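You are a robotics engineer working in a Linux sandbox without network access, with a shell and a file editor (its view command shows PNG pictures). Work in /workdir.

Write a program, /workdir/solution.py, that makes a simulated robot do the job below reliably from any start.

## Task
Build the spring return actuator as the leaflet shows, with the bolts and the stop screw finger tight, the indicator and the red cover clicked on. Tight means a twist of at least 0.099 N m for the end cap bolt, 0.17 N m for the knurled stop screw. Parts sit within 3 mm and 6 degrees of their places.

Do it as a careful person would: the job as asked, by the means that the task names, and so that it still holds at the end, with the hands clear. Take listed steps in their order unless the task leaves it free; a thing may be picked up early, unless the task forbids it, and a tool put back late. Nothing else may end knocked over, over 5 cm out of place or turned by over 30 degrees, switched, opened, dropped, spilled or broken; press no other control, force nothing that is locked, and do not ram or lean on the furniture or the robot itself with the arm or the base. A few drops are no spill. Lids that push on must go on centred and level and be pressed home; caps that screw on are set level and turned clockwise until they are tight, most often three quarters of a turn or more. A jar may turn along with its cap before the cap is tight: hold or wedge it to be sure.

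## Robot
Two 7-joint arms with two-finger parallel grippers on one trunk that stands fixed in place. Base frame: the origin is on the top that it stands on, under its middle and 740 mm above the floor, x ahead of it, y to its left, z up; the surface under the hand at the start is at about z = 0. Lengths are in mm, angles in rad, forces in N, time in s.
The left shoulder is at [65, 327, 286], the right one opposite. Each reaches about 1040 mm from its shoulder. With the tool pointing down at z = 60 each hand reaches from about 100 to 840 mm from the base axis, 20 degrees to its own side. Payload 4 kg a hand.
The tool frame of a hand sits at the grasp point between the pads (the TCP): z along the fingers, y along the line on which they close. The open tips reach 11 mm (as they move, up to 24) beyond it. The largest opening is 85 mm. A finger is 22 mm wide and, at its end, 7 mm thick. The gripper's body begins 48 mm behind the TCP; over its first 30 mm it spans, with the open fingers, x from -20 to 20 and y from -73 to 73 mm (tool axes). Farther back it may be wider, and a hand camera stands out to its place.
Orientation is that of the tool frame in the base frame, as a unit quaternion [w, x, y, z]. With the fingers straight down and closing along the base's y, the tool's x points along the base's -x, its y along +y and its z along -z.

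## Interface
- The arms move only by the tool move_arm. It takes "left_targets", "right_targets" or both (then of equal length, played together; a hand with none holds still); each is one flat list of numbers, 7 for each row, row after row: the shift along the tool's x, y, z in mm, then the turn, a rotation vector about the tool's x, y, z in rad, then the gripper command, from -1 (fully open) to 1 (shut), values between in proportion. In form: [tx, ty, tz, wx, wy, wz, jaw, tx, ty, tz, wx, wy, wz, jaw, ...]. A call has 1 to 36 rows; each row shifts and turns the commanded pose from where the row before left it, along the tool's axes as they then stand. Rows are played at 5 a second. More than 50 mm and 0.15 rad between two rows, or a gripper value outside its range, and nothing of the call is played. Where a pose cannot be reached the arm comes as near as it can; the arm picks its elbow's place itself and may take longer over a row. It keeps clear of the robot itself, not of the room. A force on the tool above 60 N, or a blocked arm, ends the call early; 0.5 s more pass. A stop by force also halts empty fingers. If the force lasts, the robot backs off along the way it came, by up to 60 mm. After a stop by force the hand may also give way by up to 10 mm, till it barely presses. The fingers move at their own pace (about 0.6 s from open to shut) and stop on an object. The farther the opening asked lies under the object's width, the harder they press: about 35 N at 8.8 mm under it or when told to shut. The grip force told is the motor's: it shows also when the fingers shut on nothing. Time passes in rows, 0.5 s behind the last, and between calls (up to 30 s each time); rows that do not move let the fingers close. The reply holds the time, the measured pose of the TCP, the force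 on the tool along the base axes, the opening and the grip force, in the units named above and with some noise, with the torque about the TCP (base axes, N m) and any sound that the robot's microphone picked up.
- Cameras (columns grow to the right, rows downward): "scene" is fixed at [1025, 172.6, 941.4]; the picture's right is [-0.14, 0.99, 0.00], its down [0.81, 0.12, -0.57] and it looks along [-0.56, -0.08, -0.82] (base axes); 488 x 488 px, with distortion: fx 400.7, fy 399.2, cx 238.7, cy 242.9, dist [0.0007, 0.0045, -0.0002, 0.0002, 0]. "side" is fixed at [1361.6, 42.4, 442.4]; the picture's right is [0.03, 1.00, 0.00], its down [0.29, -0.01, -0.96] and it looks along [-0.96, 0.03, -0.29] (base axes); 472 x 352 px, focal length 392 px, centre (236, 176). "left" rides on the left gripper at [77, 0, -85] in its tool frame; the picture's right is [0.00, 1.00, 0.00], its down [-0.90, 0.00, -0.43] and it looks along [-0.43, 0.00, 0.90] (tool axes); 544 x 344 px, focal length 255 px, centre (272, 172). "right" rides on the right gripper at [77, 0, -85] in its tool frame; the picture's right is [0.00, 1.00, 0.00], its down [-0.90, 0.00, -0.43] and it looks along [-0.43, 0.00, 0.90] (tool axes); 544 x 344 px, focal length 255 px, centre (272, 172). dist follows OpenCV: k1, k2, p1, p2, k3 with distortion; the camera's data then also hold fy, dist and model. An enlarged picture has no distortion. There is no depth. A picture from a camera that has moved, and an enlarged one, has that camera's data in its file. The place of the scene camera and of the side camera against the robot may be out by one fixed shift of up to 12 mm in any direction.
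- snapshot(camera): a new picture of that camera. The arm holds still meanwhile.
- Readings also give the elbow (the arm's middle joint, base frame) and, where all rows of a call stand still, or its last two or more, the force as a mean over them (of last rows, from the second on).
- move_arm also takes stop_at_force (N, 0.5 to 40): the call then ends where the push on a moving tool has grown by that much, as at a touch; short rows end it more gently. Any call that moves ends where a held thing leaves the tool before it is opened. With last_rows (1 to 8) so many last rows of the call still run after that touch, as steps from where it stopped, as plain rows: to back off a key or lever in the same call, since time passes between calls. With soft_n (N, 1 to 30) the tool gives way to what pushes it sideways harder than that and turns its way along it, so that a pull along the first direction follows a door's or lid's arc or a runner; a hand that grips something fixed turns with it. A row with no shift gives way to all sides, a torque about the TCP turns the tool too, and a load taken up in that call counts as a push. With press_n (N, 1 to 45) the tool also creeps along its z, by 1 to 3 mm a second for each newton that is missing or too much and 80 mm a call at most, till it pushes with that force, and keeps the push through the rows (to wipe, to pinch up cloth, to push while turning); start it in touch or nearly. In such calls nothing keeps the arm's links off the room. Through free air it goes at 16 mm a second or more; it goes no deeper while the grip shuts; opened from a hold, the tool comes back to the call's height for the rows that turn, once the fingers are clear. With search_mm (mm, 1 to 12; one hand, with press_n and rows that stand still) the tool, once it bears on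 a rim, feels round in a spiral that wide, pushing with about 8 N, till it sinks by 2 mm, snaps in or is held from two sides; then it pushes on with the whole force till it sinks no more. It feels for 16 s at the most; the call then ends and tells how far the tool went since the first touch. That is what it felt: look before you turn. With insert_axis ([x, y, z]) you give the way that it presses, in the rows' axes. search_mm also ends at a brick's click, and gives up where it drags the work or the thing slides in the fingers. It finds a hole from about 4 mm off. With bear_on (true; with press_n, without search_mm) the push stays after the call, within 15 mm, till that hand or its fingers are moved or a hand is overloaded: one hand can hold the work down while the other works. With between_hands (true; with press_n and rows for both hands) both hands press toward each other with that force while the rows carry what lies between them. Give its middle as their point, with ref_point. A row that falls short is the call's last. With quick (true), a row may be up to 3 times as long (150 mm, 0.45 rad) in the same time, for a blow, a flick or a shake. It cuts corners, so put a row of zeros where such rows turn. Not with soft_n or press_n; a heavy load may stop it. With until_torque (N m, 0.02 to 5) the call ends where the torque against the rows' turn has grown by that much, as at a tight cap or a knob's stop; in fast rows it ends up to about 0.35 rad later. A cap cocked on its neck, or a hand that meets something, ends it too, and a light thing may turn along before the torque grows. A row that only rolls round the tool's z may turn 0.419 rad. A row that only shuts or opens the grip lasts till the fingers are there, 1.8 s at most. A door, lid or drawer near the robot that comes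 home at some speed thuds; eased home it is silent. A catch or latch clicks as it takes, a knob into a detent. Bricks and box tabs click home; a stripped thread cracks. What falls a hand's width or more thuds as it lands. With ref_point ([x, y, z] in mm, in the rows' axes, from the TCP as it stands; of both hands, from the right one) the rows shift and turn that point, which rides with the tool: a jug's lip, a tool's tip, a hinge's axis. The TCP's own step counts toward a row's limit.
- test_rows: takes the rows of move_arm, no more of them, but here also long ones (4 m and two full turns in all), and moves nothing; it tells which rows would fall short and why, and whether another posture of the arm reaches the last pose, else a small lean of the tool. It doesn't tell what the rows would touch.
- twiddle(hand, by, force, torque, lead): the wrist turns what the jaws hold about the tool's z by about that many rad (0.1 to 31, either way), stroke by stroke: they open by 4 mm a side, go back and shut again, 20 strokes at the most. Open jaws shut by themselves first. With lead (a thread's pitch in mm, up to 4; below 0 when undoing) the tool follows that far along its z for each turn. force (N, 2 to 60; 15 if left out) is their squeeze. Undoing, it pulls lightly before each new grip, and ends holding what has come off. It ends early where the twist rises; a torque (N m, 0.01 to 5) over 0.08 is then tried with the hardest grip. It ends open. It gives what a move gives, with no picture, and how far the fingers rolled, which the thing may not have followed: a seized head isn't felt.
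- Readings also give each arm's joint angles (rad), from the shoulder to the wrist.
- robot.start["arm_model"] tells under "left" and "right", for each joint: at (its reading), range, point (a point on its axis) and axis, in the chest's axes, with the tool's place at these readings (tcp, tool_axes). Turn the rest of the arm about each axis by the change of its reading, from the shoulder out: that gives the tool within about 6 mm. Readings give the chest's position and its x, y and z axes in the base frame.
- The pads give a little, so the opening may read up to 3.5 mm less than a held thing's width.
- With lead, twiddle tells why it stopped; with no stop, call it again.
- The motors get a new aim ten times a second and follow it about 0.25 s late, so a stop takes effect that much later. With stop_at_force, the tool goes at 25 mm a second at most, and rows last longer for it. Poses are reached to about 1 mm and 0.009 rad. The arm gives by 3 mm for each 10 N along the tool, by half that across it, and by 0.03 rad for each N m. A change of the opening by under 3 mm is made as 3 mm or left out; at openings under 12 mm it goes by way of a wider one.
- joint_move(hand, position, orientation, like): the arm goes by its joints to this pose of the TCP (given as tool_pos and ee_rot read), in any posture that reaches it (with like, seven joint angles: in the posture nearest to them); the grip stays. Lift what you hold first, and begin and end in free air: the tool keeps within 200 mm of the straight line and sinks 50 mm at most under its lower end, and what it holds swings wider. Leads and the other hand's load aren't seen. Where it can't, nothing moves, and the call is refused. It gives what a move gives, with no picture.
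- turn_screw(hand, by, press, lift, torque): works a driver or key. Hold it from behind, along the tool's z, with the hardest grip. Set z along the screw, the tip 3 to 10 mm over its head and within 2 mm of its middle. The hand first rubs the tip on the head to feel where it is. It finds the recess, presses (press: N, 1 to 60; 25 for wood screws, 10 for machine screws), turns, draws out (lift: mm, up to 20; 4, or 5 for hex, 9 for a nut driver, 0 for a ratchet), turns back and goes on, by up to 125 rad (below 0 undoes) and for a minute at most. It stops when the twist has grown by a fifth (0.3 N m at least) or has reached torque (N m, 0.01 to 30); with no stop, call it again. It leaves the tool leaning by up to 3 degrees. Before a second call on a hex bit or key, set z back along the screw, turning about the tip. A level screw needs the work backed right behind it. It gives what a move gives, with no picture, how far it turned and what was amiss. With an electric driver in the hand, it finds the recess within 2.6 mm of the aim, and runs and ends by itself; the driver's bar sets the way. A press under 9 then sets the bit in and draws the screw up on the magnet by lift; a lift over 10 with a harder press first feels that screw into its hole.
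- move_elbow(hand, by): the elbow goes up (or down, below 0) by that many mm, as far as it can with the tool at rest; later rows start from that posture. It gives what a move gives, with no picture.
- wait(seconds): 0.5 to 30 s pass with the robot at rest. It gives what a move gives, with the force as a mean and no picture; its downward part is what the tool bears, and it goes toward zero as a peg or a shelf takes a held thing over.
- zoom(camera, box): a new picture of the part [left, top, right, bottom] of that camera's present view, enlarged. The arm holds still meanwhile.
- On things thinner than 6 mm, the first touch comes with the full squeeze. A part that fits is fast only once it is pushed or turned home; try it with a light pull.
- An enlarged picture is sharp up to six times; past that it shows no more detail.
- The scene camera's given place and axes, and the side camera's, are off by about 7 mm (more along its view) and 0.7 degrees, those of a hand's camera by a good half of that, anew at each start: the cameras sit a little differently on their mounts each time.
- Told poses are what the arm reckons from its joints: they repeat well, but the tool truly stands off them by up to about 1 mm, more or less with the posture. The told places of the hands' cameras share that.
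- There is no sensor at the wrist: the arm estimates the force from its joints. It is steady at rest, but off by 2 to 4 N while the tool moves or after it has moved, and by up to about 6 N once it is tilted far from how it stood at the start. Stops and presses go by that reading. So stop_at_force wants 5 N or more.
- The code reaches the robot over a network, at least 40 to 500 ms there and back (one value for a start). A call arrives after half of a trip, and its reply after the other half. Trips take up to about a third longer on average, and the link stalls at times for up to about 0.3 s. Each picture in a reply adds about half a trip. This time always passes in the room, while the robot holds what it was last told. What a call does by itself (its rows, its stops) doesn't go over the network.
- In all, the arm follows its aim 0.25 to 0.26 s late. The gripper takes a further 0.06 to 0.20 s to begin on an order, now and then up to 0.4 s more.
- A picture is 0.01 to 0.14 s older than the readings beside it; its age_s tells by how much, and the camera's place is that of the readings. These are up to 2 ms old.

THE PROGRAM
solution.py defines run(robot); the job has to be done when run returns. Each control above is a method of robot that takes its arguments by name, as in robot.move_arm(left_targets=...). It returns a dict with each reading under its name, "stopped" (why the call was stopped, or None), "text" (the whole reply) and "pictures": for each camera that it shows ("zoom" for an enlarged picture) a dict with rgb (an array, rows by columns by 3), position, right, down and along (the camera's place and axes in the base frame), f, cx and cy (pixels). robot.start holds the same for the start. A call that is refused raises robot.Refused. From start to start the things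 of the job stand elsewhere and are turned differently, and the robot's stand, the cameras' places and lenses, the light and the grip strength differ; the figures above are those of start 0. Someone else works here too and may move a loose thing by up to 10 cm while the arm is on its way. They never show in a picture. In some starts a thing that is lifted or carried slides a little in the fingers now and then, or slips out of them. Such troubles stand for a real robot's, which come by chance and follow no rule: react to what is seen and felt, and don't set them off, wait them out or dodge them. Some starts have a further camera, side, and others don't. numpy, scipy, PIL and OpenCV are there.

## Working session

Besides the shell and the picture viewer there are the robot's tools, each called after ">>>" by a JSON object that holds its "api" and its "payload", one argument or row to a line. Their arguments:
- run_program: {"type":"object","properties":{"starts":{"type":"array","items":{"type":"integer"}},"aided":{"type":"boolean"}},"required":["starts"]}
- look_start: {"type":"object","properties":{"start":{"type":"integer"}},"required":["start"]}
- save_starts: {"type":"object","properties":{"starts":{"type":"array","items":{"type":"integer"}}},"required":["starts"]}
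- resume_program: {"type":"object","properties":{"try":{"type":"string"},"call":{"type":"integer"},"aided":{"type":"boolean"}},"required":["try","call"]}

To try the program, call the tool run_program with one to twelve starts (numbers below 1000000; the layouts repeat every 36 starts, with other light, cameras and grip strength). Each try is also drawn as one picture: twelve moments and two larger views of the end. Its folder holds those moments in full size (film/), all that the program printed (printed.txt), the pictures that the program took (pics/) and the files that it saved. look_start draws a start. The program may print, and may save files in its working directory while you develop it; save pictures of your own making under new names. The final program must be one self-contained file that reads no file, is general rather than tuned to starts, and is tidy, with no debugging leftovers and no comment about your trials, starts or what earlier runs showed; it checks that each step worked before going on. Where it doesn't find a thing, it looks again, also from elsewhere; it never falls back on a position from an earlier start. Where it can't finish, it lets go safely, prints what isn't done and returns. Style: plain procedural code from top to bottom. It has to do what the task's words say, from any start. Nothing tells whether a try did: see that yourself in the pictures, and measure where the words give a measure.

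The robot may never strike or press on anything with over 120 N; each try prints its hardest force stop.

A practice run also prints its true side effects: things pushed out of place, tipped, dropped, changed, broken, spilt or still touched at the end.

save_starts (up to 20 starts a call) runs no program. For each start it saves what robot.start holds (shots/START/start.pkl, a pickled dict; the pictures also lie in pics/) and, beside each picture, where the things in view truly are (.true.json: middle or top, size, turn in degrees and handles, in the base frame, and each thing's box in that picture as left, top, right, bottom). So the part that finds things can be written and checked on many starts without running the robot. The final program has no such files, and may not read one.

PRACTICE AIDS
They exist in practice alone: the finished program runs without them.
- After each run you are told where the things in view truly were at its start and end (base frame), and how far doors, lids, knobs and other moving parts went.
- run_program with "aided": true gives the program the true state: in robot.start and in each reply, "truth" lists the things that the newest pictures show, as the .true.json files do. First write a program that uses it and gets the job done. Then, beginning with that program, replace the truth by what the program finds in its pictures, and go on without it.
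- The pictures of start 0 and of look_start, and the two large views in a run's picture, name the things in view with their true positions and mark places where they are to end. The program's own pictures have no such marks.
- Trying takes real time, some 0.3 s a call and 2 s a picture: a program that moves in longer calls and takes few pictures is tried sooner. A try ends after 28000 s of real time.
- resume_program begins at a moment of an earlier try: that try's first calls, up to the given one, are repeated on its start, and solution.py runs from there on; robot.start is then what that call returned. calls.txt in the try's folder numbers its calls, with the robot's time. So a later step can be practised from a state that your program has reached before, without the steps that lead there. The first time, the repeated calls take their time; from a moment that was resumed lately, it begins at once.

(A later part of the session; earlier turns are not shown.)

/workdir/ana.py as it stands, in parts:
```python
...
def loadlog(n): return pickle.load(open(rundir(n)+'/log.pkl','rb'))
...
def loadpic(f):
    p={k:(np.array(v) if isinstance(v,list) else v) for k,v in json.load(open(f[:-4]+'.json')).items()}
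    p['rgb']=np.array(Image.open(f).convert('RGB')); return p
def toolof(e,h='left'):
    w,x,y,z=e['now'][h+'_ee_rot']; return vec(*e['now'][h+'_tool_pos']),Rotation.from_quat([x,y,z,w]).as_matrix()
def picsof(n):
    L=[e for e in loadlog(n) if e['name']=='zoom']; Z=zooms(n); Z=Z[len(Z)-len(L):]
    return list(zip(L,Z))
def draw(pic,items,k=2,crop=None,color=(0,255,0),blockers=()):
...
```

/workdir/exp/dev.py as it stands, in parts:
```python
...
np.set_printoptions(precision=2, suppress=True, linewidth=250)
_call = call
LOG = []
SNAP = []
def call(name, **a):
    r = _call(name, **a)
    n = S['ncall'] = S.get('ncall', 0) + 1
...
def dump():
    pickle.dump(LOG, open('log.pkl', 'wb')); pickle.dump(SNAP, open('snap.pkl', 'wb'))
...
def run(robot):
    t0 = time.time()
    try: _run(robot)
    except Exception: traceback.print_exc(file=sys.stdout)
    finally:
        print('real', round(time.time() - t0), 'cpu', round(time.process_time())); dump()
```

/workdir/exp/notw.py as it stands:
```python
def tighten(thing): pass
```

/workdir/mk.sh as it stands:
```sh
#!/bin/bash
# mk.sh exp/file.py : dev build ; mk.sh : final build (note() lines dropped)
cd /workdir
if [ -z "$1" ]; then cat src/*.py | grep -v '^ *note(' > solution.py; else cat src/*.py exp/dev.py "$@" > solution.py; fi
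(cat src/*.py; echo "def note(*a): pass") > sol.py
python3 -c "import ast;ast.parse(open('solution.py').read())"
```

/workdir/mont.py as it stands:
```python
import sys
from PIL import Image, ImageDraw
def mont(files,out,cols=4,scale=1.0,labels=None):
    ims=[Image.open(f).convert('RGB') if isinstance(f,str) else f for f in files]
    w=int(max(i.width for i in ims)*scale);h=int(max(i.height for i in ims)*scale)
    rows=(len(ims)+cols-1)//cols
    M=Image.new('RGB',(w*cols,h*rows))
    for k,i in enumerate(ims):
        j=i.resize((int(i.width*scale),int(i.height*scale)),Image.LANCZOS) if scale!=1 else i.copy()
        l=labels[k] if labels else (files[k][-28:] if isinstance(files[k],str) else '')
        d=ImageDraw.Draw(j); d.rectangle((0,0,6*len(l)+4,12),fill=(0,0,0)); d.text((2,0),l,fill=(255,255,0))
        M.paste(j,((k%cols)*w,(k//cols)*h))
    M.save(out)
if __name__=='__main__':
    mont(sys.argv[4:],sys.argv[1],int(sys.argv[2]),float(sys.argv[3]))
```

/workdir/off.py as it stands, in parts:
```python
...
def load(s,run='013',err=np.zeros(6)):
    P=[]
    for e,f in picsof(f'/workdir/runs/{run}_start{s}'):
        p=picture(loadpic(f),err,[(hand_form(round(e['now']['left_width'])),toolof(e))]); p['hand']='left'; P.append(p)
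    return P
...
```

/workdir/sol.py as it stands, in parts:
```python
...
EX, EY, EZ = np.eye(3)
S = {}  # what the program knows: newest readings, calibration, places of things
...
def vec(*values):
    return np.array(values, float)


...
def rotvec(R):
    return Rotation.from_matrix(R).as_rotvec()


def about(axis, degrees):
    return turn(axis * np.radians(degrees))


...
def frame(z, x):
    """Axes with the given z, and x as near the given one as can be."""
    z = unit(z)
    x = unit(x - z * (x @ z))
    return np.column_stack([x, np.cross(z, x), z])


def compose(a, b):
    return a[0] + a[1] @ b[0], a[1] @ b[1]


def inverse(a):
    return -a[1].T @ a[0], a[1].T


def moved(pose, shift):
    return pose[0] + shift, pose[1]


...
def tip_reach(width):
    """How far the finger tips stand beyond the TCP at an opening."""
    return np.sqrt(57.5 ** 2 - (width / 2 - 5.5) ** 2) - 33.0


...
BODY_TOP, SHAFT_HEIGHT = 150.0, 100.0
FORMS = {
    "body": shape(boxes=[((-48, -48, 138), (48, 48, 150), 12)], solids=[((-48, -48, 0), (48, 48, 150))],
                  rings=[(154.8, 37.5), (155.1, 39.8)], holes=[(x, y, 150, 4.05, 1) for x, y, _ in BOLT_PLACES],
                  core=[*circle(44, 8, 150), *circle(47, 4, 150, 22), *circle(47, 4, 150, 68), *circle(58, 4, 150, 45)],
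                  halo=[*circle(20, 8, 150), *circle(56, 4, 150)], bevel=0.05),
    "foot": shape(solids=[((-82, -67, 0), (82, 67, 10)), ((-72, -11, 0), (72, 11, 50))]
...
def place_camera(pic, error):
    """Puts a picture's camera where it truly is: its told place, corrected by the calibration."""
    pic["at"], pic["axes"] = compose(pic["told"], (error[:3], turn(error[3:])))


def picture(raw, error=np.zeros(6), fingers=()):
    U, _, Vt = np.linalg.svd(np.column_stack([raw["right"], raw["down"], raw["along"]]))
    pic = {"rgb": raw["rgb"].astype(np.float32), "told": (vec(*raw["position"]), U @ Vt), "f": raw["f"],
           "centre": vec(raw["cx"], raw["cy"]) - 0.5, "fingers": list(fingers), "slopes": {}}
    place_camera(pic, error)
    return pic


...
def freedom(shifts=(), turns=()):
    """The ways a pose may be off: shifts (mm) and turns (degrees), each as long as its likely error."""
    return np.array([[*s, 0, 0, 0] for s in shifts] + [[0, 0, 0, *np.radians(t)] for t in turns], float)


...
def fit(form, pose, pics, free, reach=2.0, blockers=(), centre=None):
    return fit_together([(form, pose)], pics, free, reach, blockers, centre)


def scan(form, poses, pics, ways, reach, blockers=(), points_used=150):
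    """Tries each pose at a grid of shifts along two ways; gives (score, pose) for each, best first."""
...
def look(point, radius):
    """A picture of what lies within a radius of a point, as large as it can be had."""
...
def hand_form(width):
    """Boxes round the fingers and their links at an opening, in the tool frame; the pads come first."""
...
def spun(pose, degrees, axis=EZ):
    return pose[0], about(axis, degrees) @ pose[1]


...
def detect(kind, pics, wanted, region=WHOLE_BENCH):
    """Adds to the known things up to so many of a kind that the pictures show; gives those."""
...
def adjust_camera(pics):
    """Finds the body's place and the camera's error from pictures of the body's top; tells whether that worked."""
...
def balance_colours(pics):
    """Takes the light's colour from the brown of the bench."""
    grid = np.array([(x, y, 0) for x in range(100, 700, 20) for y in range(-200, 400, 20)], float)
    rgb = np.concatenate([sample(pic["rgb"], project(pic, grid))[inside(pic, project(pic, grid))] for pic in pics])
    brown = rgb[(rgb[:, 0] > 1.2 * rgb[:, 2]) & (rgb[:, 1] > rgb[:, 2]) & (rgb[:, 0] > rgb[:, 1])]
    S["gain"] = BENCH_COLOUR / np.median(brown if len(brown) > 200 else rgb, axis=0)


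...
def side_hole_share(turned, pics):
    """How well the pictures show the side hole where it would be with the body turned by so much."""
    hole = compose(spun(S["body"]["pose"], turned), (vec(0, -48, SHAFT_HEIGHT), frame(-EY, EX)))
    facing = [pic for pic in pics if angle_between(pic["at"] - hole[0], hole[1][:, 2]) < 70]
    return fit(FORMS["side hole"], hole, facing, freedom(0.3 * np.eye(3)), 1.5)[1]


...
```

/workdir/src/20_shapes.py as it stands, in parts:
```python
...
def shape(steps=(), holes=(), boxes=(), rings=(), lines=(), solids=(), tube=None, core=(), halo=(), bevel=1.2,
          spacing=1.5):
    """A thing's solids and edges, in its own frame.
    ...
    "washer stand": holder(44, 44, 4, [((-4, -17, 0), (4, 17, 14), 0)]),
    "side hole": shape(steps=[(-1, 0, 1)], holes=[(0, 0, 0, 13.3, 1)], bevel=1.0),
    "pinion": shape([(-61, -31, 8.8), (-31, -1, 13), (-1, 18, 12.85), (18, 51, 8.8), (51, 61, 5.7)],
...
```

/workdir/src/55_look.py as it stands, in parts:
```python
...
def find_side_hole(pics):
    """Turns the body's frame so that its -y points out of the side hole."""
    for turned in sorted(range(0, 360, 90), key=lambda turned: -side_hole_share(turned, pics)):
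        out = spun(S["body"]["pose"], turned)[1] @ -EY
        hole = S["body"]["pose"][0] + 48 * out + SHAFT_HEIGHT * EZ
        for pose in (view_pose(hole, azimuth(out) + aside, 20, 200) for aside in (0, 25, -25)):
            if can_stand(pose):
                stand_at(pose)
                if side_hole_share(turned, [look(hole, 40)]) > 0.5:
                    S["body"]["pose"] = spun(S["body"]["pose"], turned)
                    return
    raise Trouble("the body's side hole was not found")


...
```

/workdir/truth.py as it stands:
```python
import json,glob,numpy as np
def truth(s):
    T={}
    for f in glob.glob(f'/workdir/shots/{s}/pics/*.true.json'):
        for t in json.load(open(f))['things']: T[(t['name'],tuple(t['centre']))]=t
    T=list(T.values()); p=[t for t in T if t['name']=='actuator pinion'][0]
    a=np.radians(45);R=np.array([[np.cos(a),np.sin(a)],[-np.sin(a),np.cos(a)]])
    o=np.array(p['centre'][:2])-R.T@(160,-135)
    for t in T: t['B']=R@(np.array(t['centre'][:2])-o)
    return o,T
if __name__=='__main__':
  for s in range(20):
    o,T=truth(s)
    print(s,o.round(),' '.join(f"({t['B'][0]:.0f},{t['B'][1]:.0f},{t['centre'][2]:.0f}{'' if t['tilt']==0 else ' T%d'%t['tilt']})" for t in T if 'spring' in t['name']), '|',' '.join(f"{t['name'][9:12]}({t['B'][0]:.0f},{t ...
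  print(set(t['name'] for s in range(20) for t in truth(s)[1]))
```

>>> {"api": "run_program", "payload": {
  "starts": [0,9,2,12],
  "aided": true
}}

```text
start 0: the program ran to its end; ended at 114 s after 65 calls; force stops 0; side effects: none; picture: runs/014_start0/film.png
truly, at the start (base frame, mm): actuator pinion middle [573.0, 219.0, 19.0], turned 45.0 degrees; pinion bush middle [610.0, 264.0, 23.0], turned 45.0 degrees; thrust collar middle [651.0, 297.0, 21.0], turned 45.0 degrees; actuator piston middle [334.0, 34.0, 51.0], turned 74.0 degrees; return spring middle [358.0, -152.0, 19.0], turned 172.0 degrees; return spring middle [182.0, 138.0, 19.0], turned 29.0 degrees; return spring middle [211.0, 93.0, 19.0], turned 28.0 degrees; return spring middle [381.0, -96.0, 19.0], turned 130.0 degrees; return spring middle [442.0, 43.0, 19.0], turned 138.0 degrees; return spring middle [274.0, -160.0, 19.0], turned -136.0 degrees; end cap seal middle [138.0, 4.0, 17.0], turned 45.0 degrees; actuator end cap middle [497.0, 115.0, 26.0], turned -38.0 degrees; sealing washer middle [518.0, 331.0, 16.0], turned 45.0 degrees; indicator cap middle [689.0, 335.0, 25.0], turned 45.0 degrees; end cap bolt middle [430.0, 345.0, 34.0], turned 45.0 degrees; end cap bolt middle [462.0, 378.0, 34.0], turned 45.0 degrees
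truly, at the end (base frame, mm): actuator pinion middle [573.0, 219.0, 19.0], turned 45.0 degrees; pinion bush middle [610.0, 264.0, 23.0], turned 45.0 degrees; thrust collar middle [651.0, 297.0, 21.0], turned 45.0 degrees; actuator piston middle [334.0, 34.0, 51.0], turned 74.0 degrees; return spring middle [358.0, -152.0, 19.0], turned 172.0 degrees; return spring middle [182.0, 138.0, 19.0], turned 29.0 degrees; return spring middle [211.0, 93.0, 19.0], turned 28.0 degrees; return spring middle [381.0, -96.0, 19.0], turned 130.0 degrees; return spring middle [442.0, 43.0, 19.0], turned 138.0 degrees; return spring middle [274.0, -160.0, 19.0], turned -136.0 degrees; end cap seal middle [138.0, 4.0, 17.0], turned 45.0 degrees; actuator end cap middle [497.0, 115.0, 26.0], turned -38.0 degrees; sealing washer middle [518.0, 331.0, 16.0], turned 45.0 degrees; indicator cap middle [689.0, 335.0, 25.0], turned 45.0 degrees; end cap bolt middle [430.0, 345.0, 34.0], turned 45.0 degrees; end cap bolt middle [462.0, 378.0, 34.0], turned 45.0 degrees
Stopped: the body's side hole was not found.
Not done: pinion, bush, collar, indicator, piston, springs, seal, end cap, bolts, washer, stop screw, cover.
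real 85 cpu 6

start 9: the program ran to its end; ended at 109 s after 65 calls; force stops 0; side effects: none; picture: runs/014_start9/film.png
truly, at the start (base frame, mm): actuator pinion middle [573.0, 219.0, 19.0], turned 45.0 degrees; pinion bush middle [609.0, 265.0, 23.0], turned 45.0 degrees; thrust collar middle [650.0, 297.0, 21.0], turned 45.0 degrees; actuator piston middle [499.0, 138.0, 18.0], turned -171.0 degrees; return spring middle [411.0, 62.0, 19.0], turned 123.0 degrees; return spring middle [363.0, 70.0, 8.0], turned 44.0 degrees; return spring middle [299.0, -134.0, 19.0], turned 30.0 degrees; return spring middle [554.0, 55.0, 19.0], turned 66.0 degrees; return spring middle [42.0, -130.0, 19.0], turned 59.0 degrees; return spring middle [137.0, 159.0, 19.0], turned 122.0 degrees; end cap seal middle [138.0, 4.0, 17.0], turned 45.0 degrees; actuator end cap middle [217.0, 98.0, 26.0], turned 42.0 degrees; sealing washer middle [517.0, 331.0, 16.0], turned 45.0 degrees; indicator cap middle [689.0, 335.0, 25.0], turned 45.0 degrees; end cap bolt middle [430.0, 345.0, 34.0], turned 45.0 degrees; end cap bolt middle [462.0, 378.0, 34.0], turned 45.0 degrees
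truly, at the end (base frame, mm): actuator pinion middle [573.0, 219.0, 19.0], turned 45.0 degrees; pinion bush middle [609.0, 265.0, 23.0], turned 45.0 degrees; thrust collar middle [650.0, 297.0, 21.0], turned 45.0 degrees; actuator piston middle [499.0, 138.0, 18.0], turned -171.0 degrees; return spring middle [411.0, 62.0, 19.0], turned 123.0 degrees; return spring middle [363.0, 70.0, 8.0], turned 44.0 degrees; return spring middle [299.0, -134.0, 19.0], turned 30.0 degrees; return spring middle [554.0, 55.0, 19.0], turned 66.0 degrees; return spring middle [42.0, -130.0, 19.0], turned 59.0 degrees; return spring middle [137.0, 159.0, 19.0], turned 122.0 degrees; end cap seal middle [138.0, 4.0, 17.0], turned 45.0 degrees; actuator end cap middle [217.0, 98.0, 26.0], turned 42.0 degrees; sealing washer middle [517.0, 331.0, 16.0], turned 45.0 degrees; indicator cap middle [689.0, 335.0, 25.0], turned 45.0 degrees; end cap bolt middle [430.0, 345.0, 34.0], turned 45.0 degrees; end cap bolt middle [462.0, 378.0, 34.0], turned 45.0 degrees
Stopped: the body's side hole was not found.
Not done: pinion, bush, collar, indicator, piston, springs, seal, end cap, bolts, washer, stop screw, cover.
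real 85 cpu 6

start 2: the program ran to its end; ended at 109 s after 64 calls; force stops 0; side effects: none; picture: runs/014_start2/film.png
truly, at the start (base frame, mm): actuator pinion middle [573.0, 219.0, 19.0], turned 45.0 degrees; pinion bush middle [609.0, 265.0, 23.0], turned 45.0 degrees; thrust collar middle [650.0, 297.0, 21.0], turned 45.0 degrees; actuator piston middle [335.0, 44.0, 50.0], turned 153.0 degrees; return spring middle [185.0, -215.0, 19.0], turned 134.0 degrees; return spring middle [117.0, -107.0, 19.0], turned 166.0 degrees; return spring middle [459.0, -51.0, 19.0], turned -68.0 degrees; return spring middle [447.0, 59.0, 19.0], turned -179.0 degrees; return spring middle [196.0, 250.0, 19.0], turned 97.0 degrees; return spring middle [462.0, 193.0, 19.0], turned -23.0 degrees; end cap seal middle [138.0, 4.0, 17.0], turned 45.0 degrees; actuator end cap middle [141.0, 165.0, 26.0], turned -146.0 degrees; sealing washer middle [517.0, 331.0, 16.0], turned 45.0 degrees; indicator cap middle [689.0, 335.0, 25.0], turned 45.0 degrees; end cap bolt middle [430.0, 345.0, 34.0], turned 45.0 degrees; end cap bolt middle [462.0, 378.0, 34.0], turned 45.0 degrees
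truly, at the end (base frame, mm): actuator pinion middle [573.0, 219.0, 19.0], turned 45.0 degrees; pinion bush middle [609.0, 265.0, 23.0], turned 45.0 degrees; thrust collar middle [650.0, 297.0, 21.0], turned 45.0 degrees; actuator piston middle [335.0, 44.0, 50.0], turned 153.0 degrees; return spring middle [185.0, -215.0, 19.0], turned 134.0 degrees; return spring middle [117.0, -107.0, 19.0], turned 166.0 degrees; return spring middle [459.0, -51.0, 19.0], turned -68.0 degrees; return spring middle [447.0, 59.0, 19.0], turned -179.0 degrees; return spring middle [196.0, 250.0, 19.0], turned 97.0 degrees; return spring middle [462.0, 193.0, 19.0], turned -23.0 degrees; end cap seal middle [138.0, 4.0, 17.0], turned 45.0 degrees; actuator end cap middle [141.0, 165.0, 26.0], turned -146.0 degrees; sealing washer middle [517.0, 331.0, 16.0], turned 45.0 degrees; indicator cap middle [689.0, 335.0, 25.0], turned 45.0 degrees; end cap bolt middle [430.0, 345.0, 34.0], turned 45.0 degrees; end cap bolt middle [462.0, 378.0, 34.0], turned 45.0 degrees
Stopped: the body's side hole was not found.
Not done: pinion, bush, collar, indicator, piston, springs, seal, end cap, bolts, washer, stop screw, cover.
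real 83 cpu 6

start 12: the program ran to its end; ended at 117 s after 65 calls; force stops 0; side effects: none; picture: runs/014_start12/film.png
truly, at the start (base frame, mm): actuator pinion middle [573.0, 219.0, 19.0], turned 45.0 degrees; pinion bush middle [610.0, 264.0, 23.0], turned 45.0 degrees; thrust collar middle [651.0, 297.0, 21.0], turned 45.0 degrees; actuator piston middle [348.0, -62.0, 29.0], turned -22.0 degrees; return spring middle [69.0, -84.0, 19.0], turned 134.0 degrees; return spring middle [326.0, -151.0, 19.0], turned 78.0 degrees; return spring middle [152.0, 118.0, 19.0], turned 135.0 degrees; return spring middle [286.0, 70.0, 19.0], turned 70.0 degrees; return spring middle [222.0, -11.0, 19.0], turned -23.0 degrees; return spring middle [327.0, 276.0, 19.0], turned -83.0 degrees; end cap seal middle [138.0, 4.0, 17.0], turned 45.0 degrees; actuator end cap middle [409.0, 77.0, 26.0], turned -58.0 degrees; sealing washer middle [518.0, 331.0, 16.0], turned 45.0 degrees; indicator cap middle [689.0, 335.0, 25.0], turned 45.0 degrees; end cap bolt middle [430.0, 345.0, 34.0], turned 45.0 degrees; end cap bolt middle [462.0, 378.0, 34.0], turned 45.0 degrees
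truly, at the end (base frame, mm): actuator pinion middle [573.0, 219.0, 19.0], turned 45.0 degrees; pinion bush middle [610.0, 264.0, 23.0], turned 45.0 degrees; thrust collar middle [651.0, 297.0, 21.0], turned 45.0 degrees; actuator piston middle [348.0, -62.0, 29.0], turned -22.0 degrees; return spring middle [69.0, -84.0, 19.0], turned 134.0 degrees; return spring middle [326.0, -151.0, 19.0], turned 78.0 degrees; return spring middle [152.0, 118.0, 19.0], turned 135.0 degrees; return spring middle [286.0, 70.0, 19.0], turned 70.0 degrees; return spring middle [222.0, -11.0, 19.0], turned -23.0 degrees; return spring middle [327.0, 276.0, 19.0], turned -83.0 degrees; end cap seal middle [138.0, 4.0, 17.0], turned 45.0 degrees; actuator end cap middle [409.0, 77.0, 26.0], turned -58.0 degrees; sealing washer middle [518.0, 331.0, 16.0], turned 45.0 degrees; indicator cap middle [689.0, 335.0, 25.0], turned 45.0 degrees; end cap bolt middle [430.0, 345.0, 34.0], turned 45.0 degrees; end cap bolt middle [462.0, 378.0, 34.0], turned 45.0 degrees
Stopped: the body's side hole was not found.
Not done: pinion, bush, collar, indicator, piston, springs, seal, end cap, bolts, washer, stop screw, cover.
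real 86 cpu 6
```

```bash
cd /workdir && python3 - <<'E'
p='exp/dev.py'; s=open(p).read()
s=s.replace("_call = call\n","_call = call\n_print = print\nOUT = open('notes.txt', 'w')\ndef print(*a, **k): _print(*a, file=OUT, flush=True)\n")
s=s.replace("except Exception: traceback.print_exc(file=sys.stdout)","except Exception: print(traceback.format_exc()); _print('CRASH')")
s=s.replace("round(time.process_time())); dump()","round(time.process_time())); dump(); _print(open('notes.txt').read().splitlines()[-2][:150])")
open(p,'w').write(s)
E
cat >> ana.py <<'E'
def runpics(d,err=np.zeros(6),lo=0,hi=10**9):
    out={}
    for e,f in picsof(d):
        if lo<=e['n']<=hi: out[e['n']]=picture(loadpic(f),err,[(hand_form(round(e['now']['left_width'])),toolof(e))])
    return out
def restore(d,n,tag=None):
    "state at the last note up to call n"
    sn=[x for x in pickle.load(open(d+'/snap.pkl','rb')) if x[0]<=n and (tag is None or x[1]==tag)][-1]
    S.clear(); S.update(pickle.loads(sn[2])); S['now']=[e for e in loadlog(d) if e['n']<=max(sn[0],1)][-1]['now']; return sn[0]
def fresh(f='v/a.png'):
    if os.path.exists(f): os.remove(f)
    return f
E
python3 - <<'E'
from ana import *
d='runs/014_start0'; P=list(runpics(d).values()); print(len(P))
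S.update(things=[],bench=0.0,camera_error=np.zeros(6)); balance_colours(P[:20]); S['body']=detect('body',P[:20:5],1)[0]; print(S['body'])
print(adjust_camera(P[20:27]),adjust_camera(P[20:27]),S['body'],S['camera_error'])
for p in P: place_camera(p,S['camera_error'])
for t in range(0,360,90): print(t,side_hole_share(t,P[:20]),[round(side_hole_share(t,[p]),2) for p in P[27:]])
ims=[draw(p,[(FORMS['side hole'],compose(spun(S["body"]["pose"], t), (vec(0, -48, SHAFT_HEIGHT), frame(-EY, EX)))) for t in range(0,360,90)],1) for p in P[27:]]
mont(ims,fresh(),3,1.0)
E
```

```text
37
{'kind': 'body', 'pose': (array([366.75, 203.98,  -1.33]), array([[-0.7 , -0.71, -0.  ],
       [ 0.71, -0.7 ,  0.  ],
       [-0.  ,  0.  ,  1.  ]])), 'fitted': False}
True True {'kind': 'body', 'pose': (array([364.8 , 200.68,   0.62]), array([[-0.71, -0.71, -0.  ],
       [ 0.71, -0.71,  0.  ],
       [-0.  ,  0.  ,  1.  ]])), 'fitted': False} [-0.21 -2.47 -5.74  0.   -0.    0.  ]
0 0.07093071744947166 [0.0, 0.0, 0.0, 0.03, 0.04, 0.04, 0.0, 0.0, 0.0, 0.0]
90 0.0 [0.0, 0.0, 0.0, 0.0, 0.0, 0.0, 0.0, 0.0, 0.0, 0.02]
180 0.01225460463437234 [0.0, 0.0, 0.0, 0.0, 0.0, 0.0, 0.01, 0.01, 0.01, 0.0]
270 0.5232213500273016 [0.37, 0.39, 0.23, 0.0, 0.0, 0.0, 0.0, 0.0, 0.0, 0.0]
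```

View /workdir/v/a.png

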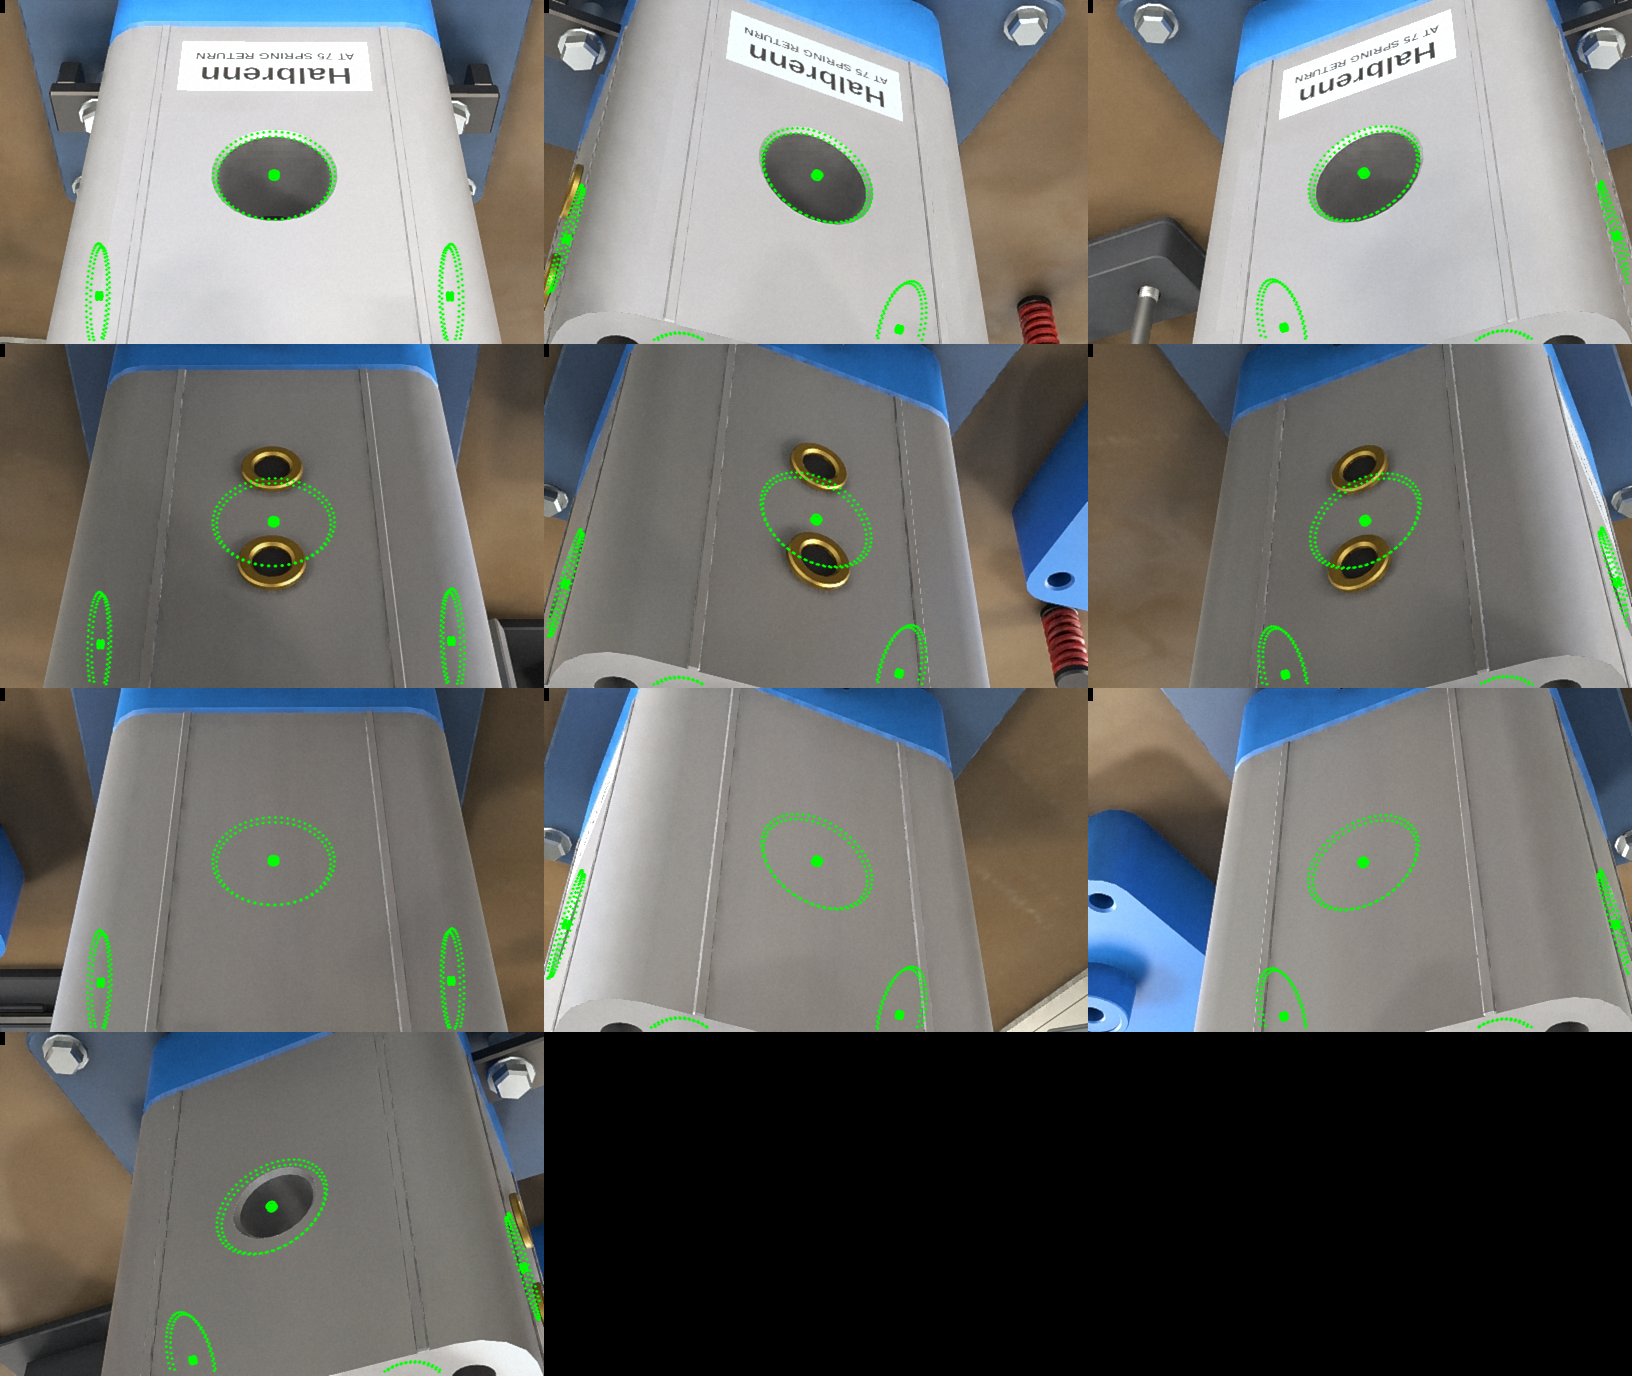

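```bash
cd /workdir && python3 - <<'E'
p='src/20_shapes.py'; s=open(p).read()
s=s.replace('''shape(steps=[(-1, 0, 1)], holes=[(0, 0, 0, 13.3, 1)], bevel=1.0)''','''shape(solids=[((-1, -1, -9), (1, 1, -8))], holes=[(0, 0, 0, 13.3, 1)], bevel=1.0)''')
open(p,'w').write(s)
p='src/55_look.py'; s=open(p).read()
s=s.replace("[look(hole, 40)]) > 0.5:","[look(hole, 40)]) > 0.35:")
open(p,'w').write(s)
E
./mk.sh exp/notw.py; cat > tf.py <<'E'
from ana import *
from truth import truth
tip=tip_reach(85)
def pads(y0=43.7,y1=48.9,z0=tip-36,z1=tip-1.7):
    L=[]
    for s in(-1,1):
        c=[(11,s*y0,z0),(11,s*y1,z0),(11,s*y1,z1),(11,s*y0,z1)]
        L+=[(c[k],c[(k+1)%4]) for k in range(4)]
    return shape(lines=L,solids=[((0,0,-60),(1,1,-59))],spacing=0.7)
F=pads(); ims=[]
if __name__=='__main__':
  for d in sorted(glob.glob('runs/01[34]_*')):
    s=int(d.split('start')[1]); o,T=truth(s); L=picsof(d); P=list(runpics(d).values())
    S.clear(); S.update(things=[],bench=0.0,camera_error=np.zeros(6),body=dict(kind='body',pose=(vec(*o,0),about(EZ,45))))
    adjust_camera(P[20:27]); adjust_camera(P[20:27]); r=[]
    for k in (0,5,10,15):
        p=P[k]; place_camera(p,S['camera_error']); p['fingers']=[]; T=toolof(L[k][0])
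        q=scan(F,[moved(T,p['axes'][:,2]*dz) for dz in range(-6,7,2)],[p],p['axes'].T,4)[0][1]
        for reach in(2,1): q,sh=fit(F,q,[p],freedom(3*np.eye(3),0.5*np.eye(3)),reach)
        e=compose(inverse(T),q); r.append([*e[0],*np.degrees(rotvec(e[1])),sh])
    print(d[5:],np.mean(r,0),np.std(r,0)[:3],'body',S['body']['pose'][0]-vec(*o,0),L[0][0]['now']['left_width'])
    ims.append(draw(p,[(F,q)],3,crop=(100,170,444,344)))
  mont(ims[:4],fresh(),2,1.0)
E
OMP_NUM_THREADS=1 python3 tf.py
```

```text
013_start1 [ 0.5   0.58 -2.13 -0.01 -0.07  0.07  0.94] [0.22 0.19 0.41] body [-0.45 -0.31  0.08] 85.3
013_start11 [ 0.25 -0.49 -1.79  0.01 -0.06 -0.07  0.95] [0.39 0.45 0.24] body [-0.16  0.86 -0.28] 85.2
013_start12 [ 0.56 -0.41 -1.8   0.14 -0.13  0.13  0.95] [0.31 0.19 0.32] body [0.53 0.22 0.08] 85.2
013_start17 [ 0.66 -0.12 -2.79  0.16 -0.12  0.06  0.95] [0.35 0.26 0.22] body [ 1.14 -0.25  0.34] 85.1
013_start19 [ 0.87 -0.09 -1.35 -0.06 -0.16  0.08  0.93] [0.22 0.3  0.07] body [ 0.29 -0.69 -0.46] 85.2
013_start2 [ 0.46  0.18 -1.87 -0.03 -0.2   0.13  0.93] [0.15 0.06 0.25] body [-0.31  0.29 -0.07] 85.2
013_start3 [ 0.89 -0.36 -1.41 -0.04 -0.12  0.07  0.94] [0.33 0.42 0.18] body [ 1.08 -0.05 -0.43] 85.1
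013_start8 [ 0.72 -0.72 -1.26 -0.03 -0.16  0.07  0.94] [0.35 0.39 0.07] body [ 0.35  0.43 -0.5 ] 85.0
013_start9 [-0.28  0.32 -1.99 -0.04 -0.08 -0.08  0.94] [0.2  0.38 0.06] body [-1.09  0.3   0.06] 85.3
014_start0 [ 0.23 -0.42 -2.78  0.07 -0.06  0.02  0.95] [0.15 0.33 0.14] body [ 0.19 -0.19  1.03] 85.2
014_start12 [ 0.43 -0.58 -2.5   0.14 -0.09 -0.09  0.95] [0.37 0.13 0.27] body [0.65 0.33 0.83] 85.2
014_start2 [ 0.13  0.12 -1.91  0.   -0.12  0.06  0.93] [0.27 0.16 0.12] body [-0.28  0.42  0.14] 85.2
014_start9 [-0.1   0.01 -1.79  0.02 -0.09 -0.25  0.94] [0.2  0.47 0.14] body [-0.99  0.37 -0.06] 85.3
```

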